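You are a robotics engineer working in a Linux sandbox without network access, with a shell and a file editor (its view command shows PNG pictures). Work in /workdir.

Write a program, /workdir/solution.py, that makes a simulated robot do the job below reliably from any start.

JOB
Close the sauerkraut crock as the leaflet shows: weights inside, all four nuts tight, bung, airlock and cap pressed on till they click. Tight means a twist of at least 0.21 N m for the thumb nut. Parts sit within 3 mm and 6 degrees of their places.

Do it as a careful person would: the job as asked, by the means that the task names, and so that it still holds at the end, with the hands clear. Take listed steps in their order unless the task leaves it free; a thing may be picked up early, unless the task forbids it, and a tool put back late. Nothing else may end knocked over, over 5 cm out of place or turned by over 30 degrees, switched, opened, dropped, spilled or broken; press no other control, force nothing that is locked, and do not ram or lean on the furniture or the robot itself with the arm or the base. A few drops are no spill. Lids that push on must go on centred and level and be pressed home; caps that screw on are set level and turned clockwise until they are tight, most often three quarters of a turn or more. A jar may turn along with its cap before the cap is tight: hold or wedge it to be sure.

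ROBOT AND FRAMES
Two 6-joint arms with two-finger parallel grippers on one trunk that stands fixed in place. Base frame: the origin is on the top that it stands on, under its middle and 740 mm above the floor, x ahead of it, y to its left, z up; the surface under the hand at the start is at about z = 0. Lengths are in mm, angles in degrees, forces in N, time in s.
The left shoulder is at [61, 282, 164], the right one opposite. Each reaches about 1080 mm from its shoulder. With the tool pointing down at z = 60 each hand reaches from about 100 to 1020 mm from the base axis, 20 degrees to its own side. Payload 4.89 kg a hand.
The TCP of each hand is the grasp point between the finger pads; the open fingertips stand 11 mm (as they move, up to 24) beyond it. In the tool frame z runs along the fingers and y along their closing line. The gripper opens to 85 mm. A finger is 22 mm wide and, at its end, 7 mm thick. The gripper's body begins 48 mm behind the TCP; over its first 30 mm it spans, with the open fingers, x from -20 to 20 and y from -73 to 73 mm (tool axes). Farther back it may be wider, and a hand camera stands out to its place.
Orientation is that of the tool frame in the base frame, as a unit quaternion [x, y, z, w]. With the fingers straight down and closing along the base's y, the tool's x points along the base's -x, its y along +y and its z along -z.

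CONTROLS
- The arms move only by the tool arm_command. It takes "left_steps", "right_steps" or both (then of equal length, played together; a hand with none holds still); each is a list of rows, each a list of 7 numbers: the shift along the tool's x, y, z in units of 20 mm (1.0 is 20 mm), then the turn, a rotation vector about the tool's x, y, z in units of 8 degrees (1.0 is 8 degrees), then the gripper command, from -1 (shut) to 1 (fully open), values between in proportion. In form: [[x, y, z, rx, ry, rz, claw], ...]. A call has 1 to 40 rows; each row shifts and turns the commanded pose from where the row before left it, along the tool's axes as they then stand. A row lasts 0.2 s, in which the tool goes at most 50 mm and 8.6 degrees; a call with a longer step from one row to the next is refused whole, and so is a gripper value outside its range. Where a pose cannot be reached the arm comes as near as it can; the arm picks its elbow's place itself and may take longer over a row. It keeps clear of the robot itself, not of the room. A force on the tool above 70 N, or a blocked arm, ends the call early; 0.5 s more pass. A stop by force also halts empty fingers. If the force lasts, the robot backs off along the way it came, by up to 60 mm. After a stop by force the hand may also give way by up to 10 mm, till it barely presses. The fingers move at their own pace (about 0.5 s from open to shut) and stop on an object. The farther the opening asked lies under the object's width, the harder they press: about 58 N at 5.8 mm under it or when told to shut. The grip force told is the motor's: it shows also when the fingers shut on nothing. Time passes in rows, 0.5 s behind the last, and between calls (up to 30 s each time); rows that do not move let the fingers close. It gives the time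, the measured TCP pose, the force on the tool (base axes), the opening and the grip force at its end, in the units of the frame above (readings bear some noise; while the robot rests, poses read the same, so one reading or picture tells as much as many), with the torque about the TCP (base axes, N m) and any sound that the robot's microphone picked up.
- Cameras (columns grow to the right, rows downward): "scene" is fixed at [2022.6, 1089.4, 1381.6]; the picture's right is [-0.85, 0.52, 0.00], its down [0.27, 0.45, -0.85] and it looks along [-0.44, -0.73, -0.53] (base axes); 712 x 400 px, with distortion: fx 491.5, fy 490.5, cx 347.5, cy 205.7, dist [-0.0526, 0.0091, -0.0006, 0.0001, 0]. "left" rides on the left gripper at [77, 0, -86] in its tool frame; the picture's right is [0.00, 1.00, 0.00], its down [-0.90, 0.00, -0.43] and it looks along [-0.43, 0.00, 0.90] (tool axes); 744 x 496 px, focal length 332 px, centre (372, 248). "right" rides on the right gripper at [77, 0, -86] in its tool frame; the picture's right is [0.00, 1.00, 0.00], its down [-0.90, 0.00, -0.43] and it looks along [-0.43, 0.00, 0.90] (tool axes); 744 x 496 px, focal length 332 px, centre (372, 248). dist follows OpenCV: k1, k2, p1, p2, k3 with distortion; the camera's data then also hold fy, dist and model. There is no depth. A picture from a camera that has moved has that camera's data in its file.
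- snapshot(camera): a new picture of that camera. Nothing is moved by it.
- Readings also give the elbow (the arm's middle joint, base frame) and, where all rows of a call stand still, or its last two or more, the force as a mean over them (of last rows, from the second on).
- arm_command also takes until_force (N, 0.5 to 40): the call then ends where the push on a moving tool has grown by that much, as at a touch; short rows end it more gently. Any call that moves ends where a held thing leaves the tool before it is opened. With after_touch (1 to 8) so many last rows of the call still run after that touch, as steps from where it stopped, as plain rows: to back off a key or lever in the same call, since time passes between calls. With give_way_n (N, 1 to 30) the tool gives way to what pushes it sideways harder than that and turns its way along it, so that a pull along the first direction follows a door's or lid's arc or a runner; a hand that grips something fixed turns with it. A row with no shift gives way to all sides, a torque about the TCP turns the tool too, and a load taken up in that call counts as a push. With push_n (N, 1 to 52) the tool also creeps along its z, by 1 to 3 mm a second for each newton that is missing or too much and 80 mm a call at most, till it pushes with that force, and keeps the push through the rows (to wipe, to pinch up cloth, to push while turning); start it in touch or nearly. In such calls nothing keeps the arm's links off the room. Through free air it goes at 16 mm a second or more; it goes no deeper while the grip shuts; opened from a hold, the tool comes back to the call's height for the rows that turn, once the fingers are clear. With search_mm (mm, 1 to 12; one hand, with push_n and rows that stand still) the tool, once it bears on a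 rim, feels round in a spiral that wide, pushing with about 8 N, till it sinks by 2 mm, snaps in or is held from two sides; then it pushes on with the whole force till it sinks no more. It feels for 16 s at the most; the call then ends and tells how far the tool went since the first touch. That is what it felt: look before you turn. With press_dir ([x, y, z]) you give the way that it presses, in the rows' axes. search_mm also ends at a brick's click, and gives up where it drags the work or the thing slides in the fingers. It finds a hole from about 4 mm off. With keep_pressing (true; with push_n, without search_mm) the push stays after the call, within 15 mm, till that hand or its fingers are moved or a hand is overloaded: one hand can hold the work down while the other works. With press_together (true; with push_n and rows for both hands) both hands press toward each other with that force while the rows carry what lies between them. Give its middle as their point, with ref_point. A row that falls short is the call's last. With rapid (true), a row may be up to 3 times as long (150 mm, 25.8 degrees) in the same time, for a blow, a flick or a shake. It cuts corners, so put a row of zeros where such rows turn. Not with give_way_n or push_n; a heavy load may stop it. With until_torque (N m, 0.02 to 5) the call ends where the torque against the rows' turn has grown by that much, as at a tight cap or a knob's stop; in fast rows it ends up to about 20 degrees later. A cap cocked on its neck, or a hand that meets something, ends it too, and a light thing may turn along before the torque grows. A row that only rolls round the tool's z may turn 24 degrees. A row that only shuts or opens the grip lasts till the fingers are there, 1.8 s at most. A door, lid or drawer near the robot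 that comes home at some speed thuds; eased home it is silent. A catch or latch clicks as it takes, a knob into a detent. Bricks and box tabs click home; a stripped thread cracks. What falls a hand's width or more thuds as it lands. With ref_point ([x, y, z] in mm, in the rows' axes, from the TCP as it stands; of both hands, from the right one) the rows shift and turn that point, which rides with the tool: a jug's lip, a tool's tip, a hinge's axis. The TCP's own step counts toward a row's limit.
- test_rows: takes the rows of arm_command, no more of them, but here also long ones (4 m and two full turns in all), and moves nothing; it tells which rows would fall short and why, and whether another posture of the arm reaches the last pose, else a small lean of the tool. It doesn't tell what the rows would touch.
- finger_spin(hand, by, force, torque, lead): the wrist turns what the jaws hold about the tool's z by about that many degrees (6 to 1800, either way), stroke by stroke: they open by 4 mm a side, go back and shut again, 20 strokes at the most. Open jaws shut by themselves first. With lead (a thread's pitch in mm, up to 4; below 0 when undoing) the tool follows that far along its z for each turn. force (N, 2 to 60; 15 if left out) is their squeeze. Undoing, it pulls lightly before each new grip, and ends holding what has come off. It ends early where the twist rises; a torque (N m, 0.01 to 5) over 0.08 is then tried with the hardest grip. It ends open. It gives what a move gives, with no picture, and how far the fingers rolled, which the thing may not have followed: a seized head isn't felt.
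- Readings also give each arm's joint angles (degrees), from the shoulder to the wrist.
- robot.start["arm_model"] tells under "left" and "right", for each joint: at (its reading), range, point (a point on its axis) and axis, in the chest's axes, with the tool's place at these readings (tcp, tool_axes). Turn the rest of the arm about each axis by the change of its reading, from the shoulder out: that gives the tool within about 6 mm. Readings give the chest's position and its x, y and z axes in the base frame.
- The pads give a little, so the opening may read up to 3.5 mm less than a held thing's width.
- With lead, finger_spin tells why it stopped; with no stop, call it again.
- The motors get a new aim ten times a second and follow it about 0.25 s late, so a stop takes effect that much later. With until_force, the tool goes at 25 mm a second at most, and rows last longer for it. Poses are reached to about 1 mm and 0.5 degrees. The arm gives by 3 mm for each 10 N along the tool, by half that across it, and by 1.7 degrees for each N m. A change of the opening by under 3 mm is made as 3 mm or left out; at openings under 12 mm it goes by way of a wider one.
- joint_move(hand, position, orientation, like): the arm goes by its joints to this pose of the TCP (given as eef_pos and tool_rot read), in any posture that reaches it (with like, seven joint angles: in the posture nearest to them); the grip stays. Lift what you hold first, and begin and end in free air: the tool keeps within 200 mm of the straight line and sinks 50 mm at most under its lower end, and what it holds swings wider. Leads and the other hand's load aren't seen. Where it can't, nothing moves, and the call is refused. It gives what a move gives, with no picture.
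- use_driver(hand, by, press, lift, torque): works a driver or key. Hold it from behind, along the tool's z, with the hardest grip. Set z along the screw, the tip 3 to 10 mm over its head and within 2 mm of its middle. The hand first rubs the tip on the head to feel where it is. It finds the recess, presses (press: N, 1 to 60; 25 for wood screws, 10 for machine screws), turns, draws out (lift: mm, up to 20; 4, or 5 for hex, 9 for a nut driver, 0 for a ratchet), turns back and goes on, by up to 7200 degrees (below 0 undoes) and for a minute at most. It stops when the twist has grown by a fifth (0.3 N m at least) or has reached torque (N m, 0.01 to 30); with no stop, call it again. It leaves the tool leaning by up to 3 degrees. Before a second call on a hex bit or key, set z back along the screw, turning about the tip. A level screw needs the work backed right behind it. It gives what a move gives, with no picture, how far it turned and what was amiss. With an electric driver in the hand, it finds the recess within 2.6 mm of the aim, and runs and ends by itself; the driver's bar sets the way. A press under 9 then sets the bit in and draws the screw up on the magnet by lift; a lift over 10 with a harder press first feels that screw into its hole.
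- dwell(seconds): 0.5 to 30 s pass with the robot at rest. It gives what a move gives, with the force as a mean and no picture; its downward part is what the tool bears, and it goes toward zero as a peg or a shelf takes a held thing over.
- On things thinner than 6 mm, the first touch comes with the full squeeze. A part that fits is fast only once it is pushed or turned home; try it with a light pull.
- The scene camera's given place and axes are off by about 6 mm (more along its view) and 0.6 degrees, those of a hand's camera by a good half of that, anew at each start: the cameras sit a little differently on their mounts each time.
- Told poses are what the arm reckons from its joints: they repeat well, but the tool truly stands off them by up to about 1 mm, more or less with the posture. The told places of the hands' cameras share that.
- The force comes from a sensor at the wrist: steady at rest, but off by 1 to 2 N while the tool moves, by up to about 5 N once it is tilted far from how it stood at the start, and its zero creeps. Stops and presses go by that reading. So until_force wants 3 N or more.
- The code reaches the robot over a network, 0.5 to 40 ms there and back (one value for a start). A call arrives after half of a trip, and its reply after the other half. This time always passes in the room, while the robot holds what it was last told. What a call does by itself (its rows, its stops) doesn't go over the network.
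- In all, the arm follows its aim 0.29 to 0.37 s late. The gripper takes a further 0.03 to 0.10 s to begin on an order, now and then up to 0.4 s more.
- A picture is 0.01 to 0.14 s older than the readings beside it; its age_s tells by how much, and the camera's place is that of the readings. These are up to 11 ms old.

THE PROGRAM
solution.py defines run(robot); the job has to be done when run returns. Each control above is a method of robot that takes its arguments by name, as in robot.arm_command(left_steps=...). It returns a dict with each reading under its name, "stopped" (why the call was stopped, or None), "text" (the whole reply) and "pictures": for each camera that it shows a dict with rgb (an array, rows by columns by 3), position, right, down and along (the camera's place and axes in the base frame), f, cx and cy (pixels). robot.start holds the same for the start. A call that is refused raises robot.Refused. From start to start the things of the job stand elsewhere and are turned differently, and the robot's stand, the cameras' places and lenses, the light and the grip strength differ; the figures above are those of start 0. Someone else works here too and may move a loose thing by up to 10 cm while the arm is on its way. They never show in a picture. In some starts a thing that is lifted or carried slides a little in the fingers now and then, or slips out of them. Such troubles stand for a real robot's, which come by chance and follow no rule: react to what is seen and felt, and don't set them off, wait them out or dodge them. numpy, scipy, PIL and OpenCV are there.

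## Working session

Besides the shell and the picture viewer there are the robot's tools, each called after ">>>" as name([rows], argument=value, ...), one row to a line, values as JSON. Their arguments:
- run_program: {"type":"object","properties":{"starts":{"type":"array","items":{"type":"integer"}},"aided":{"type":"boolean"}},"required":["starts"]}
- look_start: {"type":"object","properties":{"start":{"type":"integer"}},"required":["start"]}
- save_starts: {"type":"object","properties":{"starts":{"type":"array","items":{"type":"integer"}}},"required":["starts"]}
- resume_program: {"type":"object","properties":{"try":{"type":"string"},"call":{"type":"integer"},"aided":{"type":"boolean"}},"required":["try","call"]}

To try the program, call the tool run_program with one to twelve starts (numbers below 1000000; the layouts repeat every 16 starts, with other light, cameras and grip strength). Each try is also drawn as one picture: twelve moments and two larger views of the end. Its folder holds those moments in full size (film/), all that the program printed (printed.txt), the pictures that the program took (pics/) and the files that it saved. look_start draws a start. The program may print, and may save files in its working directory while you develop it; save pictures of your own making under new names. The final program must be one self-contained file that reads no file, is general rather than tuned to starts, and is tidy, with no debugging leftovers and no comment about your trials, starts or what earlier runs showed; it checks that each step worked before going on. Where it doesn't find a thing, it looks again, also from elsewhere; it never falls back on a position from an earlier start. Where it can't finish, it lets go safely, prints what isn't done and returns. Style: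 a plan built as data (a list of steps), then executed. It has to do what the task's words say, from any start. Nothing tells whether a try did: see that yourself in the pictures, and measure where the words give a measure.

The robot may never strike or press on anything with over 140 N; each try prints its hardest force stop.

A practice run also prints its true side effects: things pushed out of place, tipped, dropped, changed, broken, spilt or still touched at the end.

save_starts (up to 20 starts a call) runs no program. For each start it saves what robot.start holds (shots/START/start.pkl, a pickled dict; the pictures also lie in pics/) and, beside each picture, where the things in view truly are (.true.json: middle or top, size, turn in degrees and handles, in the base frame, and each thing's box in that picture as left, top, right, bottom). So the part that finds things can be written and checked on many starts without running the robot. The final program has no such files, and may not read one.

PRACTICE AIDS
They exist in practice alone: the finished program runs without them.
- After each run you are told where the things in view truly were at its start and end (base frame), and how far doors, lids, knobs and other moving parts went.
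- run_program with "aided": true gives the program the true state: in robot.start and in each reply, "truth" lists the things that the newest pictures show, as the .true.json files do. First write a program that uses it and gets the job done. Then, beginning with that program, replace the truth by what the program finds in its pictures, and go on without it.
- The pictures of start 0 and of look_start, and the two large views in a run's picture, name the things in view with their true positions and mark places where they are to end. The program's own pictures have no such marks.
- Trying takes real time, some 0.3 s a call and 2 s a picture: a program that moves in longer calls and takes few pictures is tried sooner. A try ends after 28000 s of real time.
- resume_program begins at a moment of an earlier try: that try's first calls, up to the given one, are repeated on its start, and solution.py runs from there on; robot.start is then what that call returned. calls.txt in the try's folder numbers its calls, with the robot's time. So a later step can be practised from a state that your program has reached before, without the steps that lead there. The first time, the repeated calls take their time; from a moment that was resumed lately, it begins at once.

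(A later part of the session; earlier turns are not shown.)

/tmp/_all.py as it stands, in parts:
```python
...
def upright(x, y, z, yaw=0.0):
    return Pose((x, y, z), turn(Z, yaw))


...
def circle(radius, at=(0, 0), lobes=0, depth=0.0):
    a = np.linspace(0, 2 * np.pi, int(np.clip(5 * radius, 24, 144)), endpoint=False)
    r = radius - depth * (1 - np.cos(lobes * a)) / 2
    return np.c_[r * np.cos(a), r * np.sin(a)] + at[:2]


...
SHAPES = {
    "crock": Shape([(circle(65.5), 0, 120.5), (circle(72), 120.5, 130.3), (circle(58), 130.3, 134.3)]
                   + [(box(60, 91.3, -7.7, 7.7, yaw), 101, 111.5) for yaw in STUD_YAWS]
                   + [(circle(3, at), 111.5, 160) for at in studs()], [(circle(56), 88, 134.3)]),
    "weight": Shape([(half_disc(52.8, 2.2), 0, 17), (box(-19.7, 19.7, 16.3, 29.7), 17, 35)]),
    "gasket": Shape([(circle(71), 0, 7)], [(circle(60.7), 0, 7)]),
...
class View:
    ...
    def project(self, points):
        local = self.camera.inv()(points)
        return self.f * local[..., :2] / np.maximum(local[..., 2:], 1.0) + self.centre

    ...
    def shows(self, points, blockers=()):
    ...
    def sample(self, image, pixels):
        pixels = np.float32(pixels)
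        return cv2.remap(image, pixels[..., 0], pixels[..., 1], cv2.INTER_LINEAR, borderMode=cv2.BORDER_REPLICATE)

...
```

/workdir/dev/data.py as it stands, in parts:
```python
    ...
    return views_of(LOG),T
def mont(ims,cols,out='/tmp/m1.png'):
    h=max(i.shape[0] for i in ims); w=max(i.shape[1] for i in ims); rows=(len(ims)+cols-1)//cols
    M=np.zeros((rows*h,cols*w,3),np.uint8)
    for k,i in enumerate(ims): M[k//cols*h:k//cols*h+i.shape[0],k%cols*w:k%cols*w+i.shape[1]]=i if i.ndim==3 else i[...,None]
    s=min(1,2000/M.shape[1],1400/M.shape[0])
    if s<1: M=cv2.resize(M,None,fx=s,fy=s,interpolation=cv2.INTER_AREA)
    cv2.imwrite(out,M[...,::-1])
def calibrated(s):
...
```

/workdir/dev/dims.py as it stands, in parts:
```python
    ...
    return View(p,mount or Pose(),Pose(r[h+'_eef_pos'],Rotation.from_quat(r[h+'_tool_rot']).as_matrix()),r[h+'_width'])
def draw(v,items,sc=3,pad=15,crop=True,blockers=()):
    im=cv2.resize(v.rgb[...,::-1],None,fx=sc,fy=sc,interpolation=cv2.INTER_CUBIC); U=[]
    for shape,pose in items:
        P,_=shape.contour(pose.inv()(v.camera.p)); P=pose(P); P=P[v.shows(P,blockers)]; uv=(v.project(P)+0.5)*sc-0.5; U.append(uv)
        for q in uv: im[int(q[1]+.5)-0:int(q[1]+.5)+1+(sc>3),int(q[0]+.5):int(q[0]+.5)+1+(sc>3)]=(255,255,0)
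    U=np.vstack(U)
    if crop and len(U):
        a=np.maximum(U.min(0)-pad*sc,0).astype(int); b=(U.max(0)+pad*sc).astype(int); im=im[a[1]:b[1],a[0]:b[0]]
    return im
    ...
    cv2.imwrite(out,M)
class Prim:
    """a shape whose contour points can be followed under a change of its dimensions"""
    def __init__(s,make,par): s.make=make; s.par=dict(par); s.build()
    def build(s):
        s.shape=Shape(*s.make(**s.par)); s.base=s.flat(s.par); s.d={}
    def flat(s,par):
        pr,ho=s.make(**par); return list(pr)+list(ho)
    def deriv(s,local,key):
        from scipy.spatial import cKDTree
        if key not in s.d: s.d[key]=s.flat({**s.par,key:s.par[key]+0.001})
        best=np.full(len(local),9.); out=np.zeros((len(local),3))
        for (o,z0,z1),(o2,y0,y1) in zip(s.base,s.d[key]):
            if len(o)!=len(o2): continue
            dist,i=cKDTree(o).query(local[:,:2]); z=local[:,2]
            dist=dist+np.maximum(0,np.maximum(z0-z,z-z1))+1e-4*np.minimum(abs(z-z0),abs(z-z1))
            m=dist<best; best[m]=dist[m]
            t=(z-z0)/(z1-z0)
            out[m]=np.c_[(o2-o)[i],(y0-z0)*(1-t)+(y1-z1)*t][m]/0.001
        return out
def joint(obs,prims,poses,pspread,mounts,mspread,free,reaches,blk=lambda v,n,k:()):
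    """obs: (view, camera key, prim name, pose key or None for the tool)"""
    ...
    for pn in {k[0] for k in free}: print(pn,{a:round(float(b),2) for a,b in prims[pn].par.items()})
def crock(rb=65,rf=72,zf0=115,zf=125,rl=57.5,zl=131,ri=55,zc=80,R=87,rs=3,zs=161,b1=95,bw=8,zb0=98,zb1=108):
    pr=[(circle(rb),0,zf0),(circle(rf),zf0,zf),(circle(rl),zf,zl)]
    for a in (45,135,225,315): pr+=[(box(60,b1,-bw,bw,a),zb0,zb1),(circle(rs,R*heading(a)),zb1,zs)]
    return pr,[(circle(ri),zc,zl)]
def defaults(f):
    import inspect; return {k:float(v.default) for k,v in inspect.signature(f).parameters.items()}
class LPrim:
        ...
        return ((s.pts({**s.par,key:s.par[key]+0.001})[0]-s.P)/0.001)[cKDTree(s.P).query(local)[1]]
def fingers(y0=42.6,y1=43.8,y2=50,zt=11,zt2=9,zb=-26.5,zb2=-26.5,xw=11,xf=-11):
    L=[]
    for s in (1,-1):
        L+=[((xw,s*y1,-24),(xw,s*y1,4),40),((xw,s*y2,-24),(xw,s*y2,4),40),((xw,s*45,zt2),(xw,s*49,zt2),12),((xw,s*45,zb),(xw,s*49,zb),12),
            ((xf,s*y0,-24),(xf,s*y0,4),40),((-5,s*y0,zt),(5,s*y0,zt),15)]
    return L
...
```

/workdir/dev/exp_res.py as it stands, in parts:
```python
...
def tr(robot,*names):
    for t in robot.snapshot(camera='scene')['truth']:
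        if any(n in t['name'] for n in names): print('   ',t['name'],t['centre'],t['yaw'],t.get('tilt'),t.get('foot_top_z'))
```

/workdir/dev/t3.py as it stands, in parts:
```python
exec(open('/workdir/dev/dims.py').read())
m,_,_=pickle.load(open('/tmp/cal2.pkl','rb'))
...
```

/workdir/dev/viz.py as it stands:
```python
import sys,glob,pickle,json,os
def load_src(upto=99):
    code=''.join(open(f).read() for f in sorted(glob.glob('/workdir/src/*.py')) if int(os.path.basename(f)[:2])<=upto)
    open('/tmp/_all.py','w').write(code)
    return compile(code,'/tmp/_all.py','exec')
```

View /tmp/m1.png

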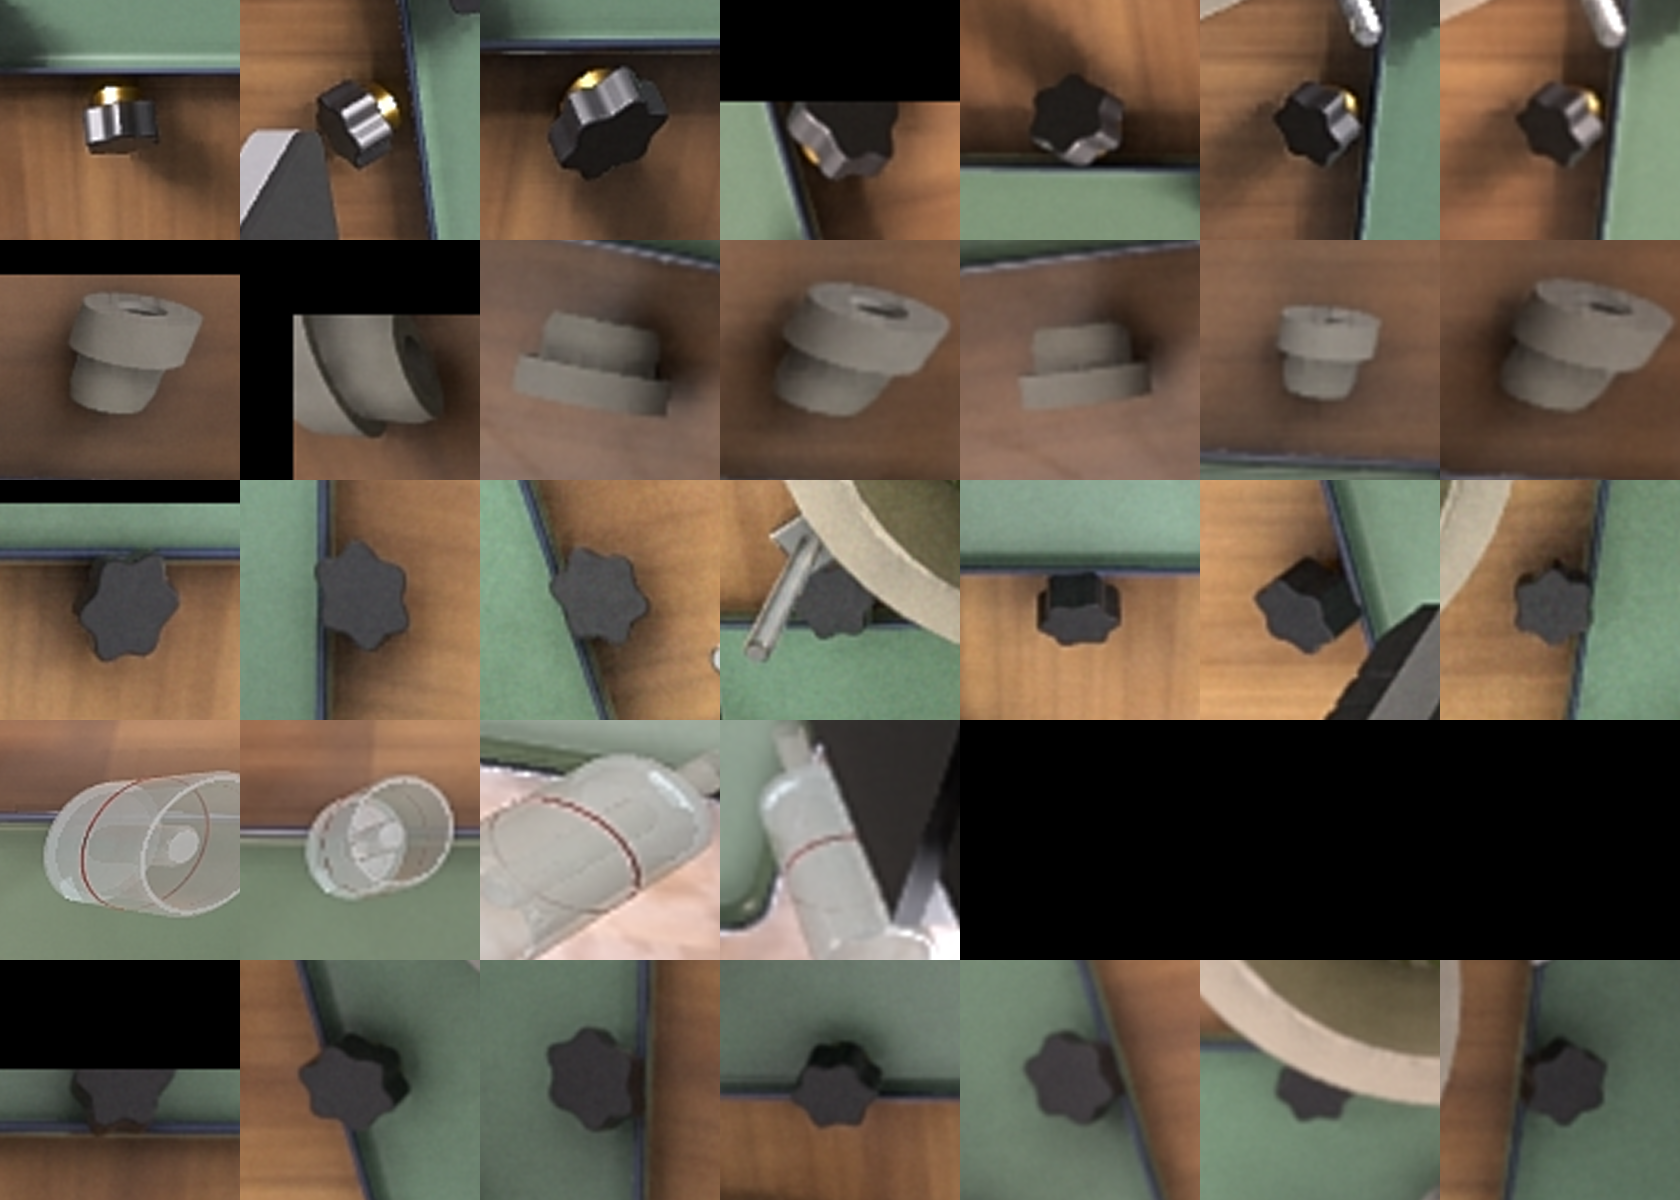

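```bash
cd /workdir && cat > /tmp/t.py <<'EOF'
exec(open('/workdir/dev/data.py').read())
src=open('/workdir/dev/dims.py').read(); exec(src[src.index('def draw'):src.index('def mont')]); exec(src[src.index('class Prim'):src.index('def crock')]); exec(src[src.index('def defaults'):src.index('def fingers')])
def leaf(xb=96,zb=2,xt=-38,zt=265,w=210):
    return [((xb,-w,zb),(xb,w,zb),100),((xt,-w,zt),(xt,w,zt),100),((xb,-w,zb),(xt,-w,zt),70),((xb,w,zb),(xt,w,zt),70)]
def tray(a=165,b=160,z=12):
    return [((a,-b+15,z),(a,b-15,z),80),((-a,-b+15,z),(-a,b-15,z),80),((-a+15,b,z),(a-15,b,z),80),((-a+15,-b,z),(a-15,-b,z),80)]
ims=[]
for name,make in (('leaflet',leaf),('tray',tray)):
    obs=[];poses={};mounts={}
    for s in (0,1,4,7,9,12):
        V,T=calibrated(s)
        for k,t in enumerate(t for t in T if name in t['name']):
            poses[s,k]=upright(*t['centre'][:2],0,t['yaw']-(90 if name=='leaflet' else 0))
            for v in V:
                if v.tag in (('leaflet',) if name=='leaflet' else ('survey','near')): mounts[s,v.side]=v.mount; obs.append((v,(s,v.side),name,(s,k)))
    pr={name:LPrim(make,defaults(make))}
    import io,contextlib
    with contextlib.redirect_stdout(io.StringIO()) as f: joint(obs,pr,poses,[1e-3]*6,mounts,[1e-3]*6,[(name,k) for k in pr[name].par],(20,15,10,8,6,4,3,2,2) if name=='leaflet' else (4,3,2,2),lambda v,n,k:[v.gripper])
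    L=f.getvalue().split('\n'); print(L[0],L[-2])
    for v,_,_,k in obs[:2]: ims.append(draw(v,[(pr[name],poses[k])],sc=2,crop=False)[...,::-1])
mont(ims,2)
import collections
C=collections.defaultdict(list)
for s in range(16):
    V,T=calibrated(s); ck=[t for t in T if 'kraut' in t['name']][0]; ck=upright(*ck['centre'][:2],0,ck['yaw'])
    for t in T:
        n=t['name'].split()[-1]
        if n not in('nut','bung','cup','float','cap','tray'): continue
        c=np.array(t['centre'],float)
        if 'lid' in t['name']: continue
        if n=='tray': P=upright(*c[:2],4,t['yaw'])([(0,0,0),(100,100,0),(-100,100,0),(100,-100,0),(-100,-100,0),(0,100,0),(0,-100,0)])
        else: P=np.c_[circle(9 if n=='bung' else 6),np.zeros(len(circle(9 if n=='bung' else 6)))]+[c[0],c[1],c[2] if t['tilt']>10 else t['foot_top_z'][1]]
        for v in V:
            if v.tag=='leaflet' or not v.shows(P,[v.gripper,(SHAPES['crock'],ck)]).all(): continue
            col=np.median(v.sample(v.tone,v.project(P)[None])[0],0)
            R=np.c_[circle(32),np.zeros(144)]+[c[0],c[1],4]; bg=np.median(v.sample(v.tone,v.project(R)[None])[0],0)
            C[n].append([col.mean(),(col[0]-col[1])/col.mean(),(col[2]-col[1])/col.mean(),col.mean()/bg.mean()])
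    for v in V:
        P=np.array([(x,y,0) for x in (330,) for y in (-300,300,450)],float)
        for p in P[v.shows(P,[v.gripper])]:
            col=v.sample(v.tone,v.project(p[None])[None])[0,0]; C['wood'].append([col.mean(),(col[0]-col[1])/col.mean(),(col[2]-col[1])/col.mean(),1])
np.set_printoptions(precision=2)
for n,a in C.items(): print(n,len(a),*np.percentile(a,[1,10,50,90,99],axis=0).T,sep='  ')
EOF
python3 /tmp/t.py
```

```text
median miss 0.664, within 1px 0.67 leaflet {'xb': 96.24, 'zb': 5.69, 'xt': -51.34, 'zt': 259.04, 'w': 210.32}
median miss 0.683, within 1px 0.68 tray {'a': 163.57, 'b': 158.22, 'z': 11.33}
float  107  [0.58 0.62 0.68 0.78 0.96]  [-0.27 -0.26 -0.22 -0.16 -0.01]  [0.05 0.2  0.24 0.27 0.29]  [0.97 1.01 1.05 1.22 1.35]
nut  478  [0.37 0.43 0.49 0.57 0.71]  [-0.02 -0.01  0.02  0.05  0.05]  [-0.03 -0.01  0.01  0.04  0.06]  [0.63 0.7  0.75 0.82 1.07]
bung  109  [0.65 0.69 0.77 0.86 0.93]  [-0.01  0.    0.03  0.04  0.05]  [-0.05 -0.04 -0.02  0.    0.02]  [1.05 1.11 1.19 1.34 1.4 ]
cup  103  [0.7  0.74 0.82 0.88 0.93]  [-0.05 -0.04 -0.02  0.    0.03]  [-0.02 -0.01  0.    0.02  0.04]  [0.99 1.19 1.26 1.33 1.5 ]
cap  101  [0.45 0.48 0.55 0.63 0.72]  [0.31 0.53 0.76 0.82 0.9 ]  [-0.04 -0.04 -0.02  0.    0.01]  [0.83 0.85 0.87 0.94 1.03]
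tray  65  [0.54 0.58 0.64 0.72 0.75]  [-0.13 -0.11 -0.08 -0.05 -0.03]  [-0.12 -0.11 -0.08 -0.05 -0.04]  [0.9  0.93 0.98 1.   1.03]
wood  241  [0.52 0.58 0.64 0.74 0.9 ]  [0.06 0.13 0.17 0.2  0.22]  [-0.19 -0.17 -0.14 -0.09 -0.03]  [1. 1. 1. 1. 1.]
```

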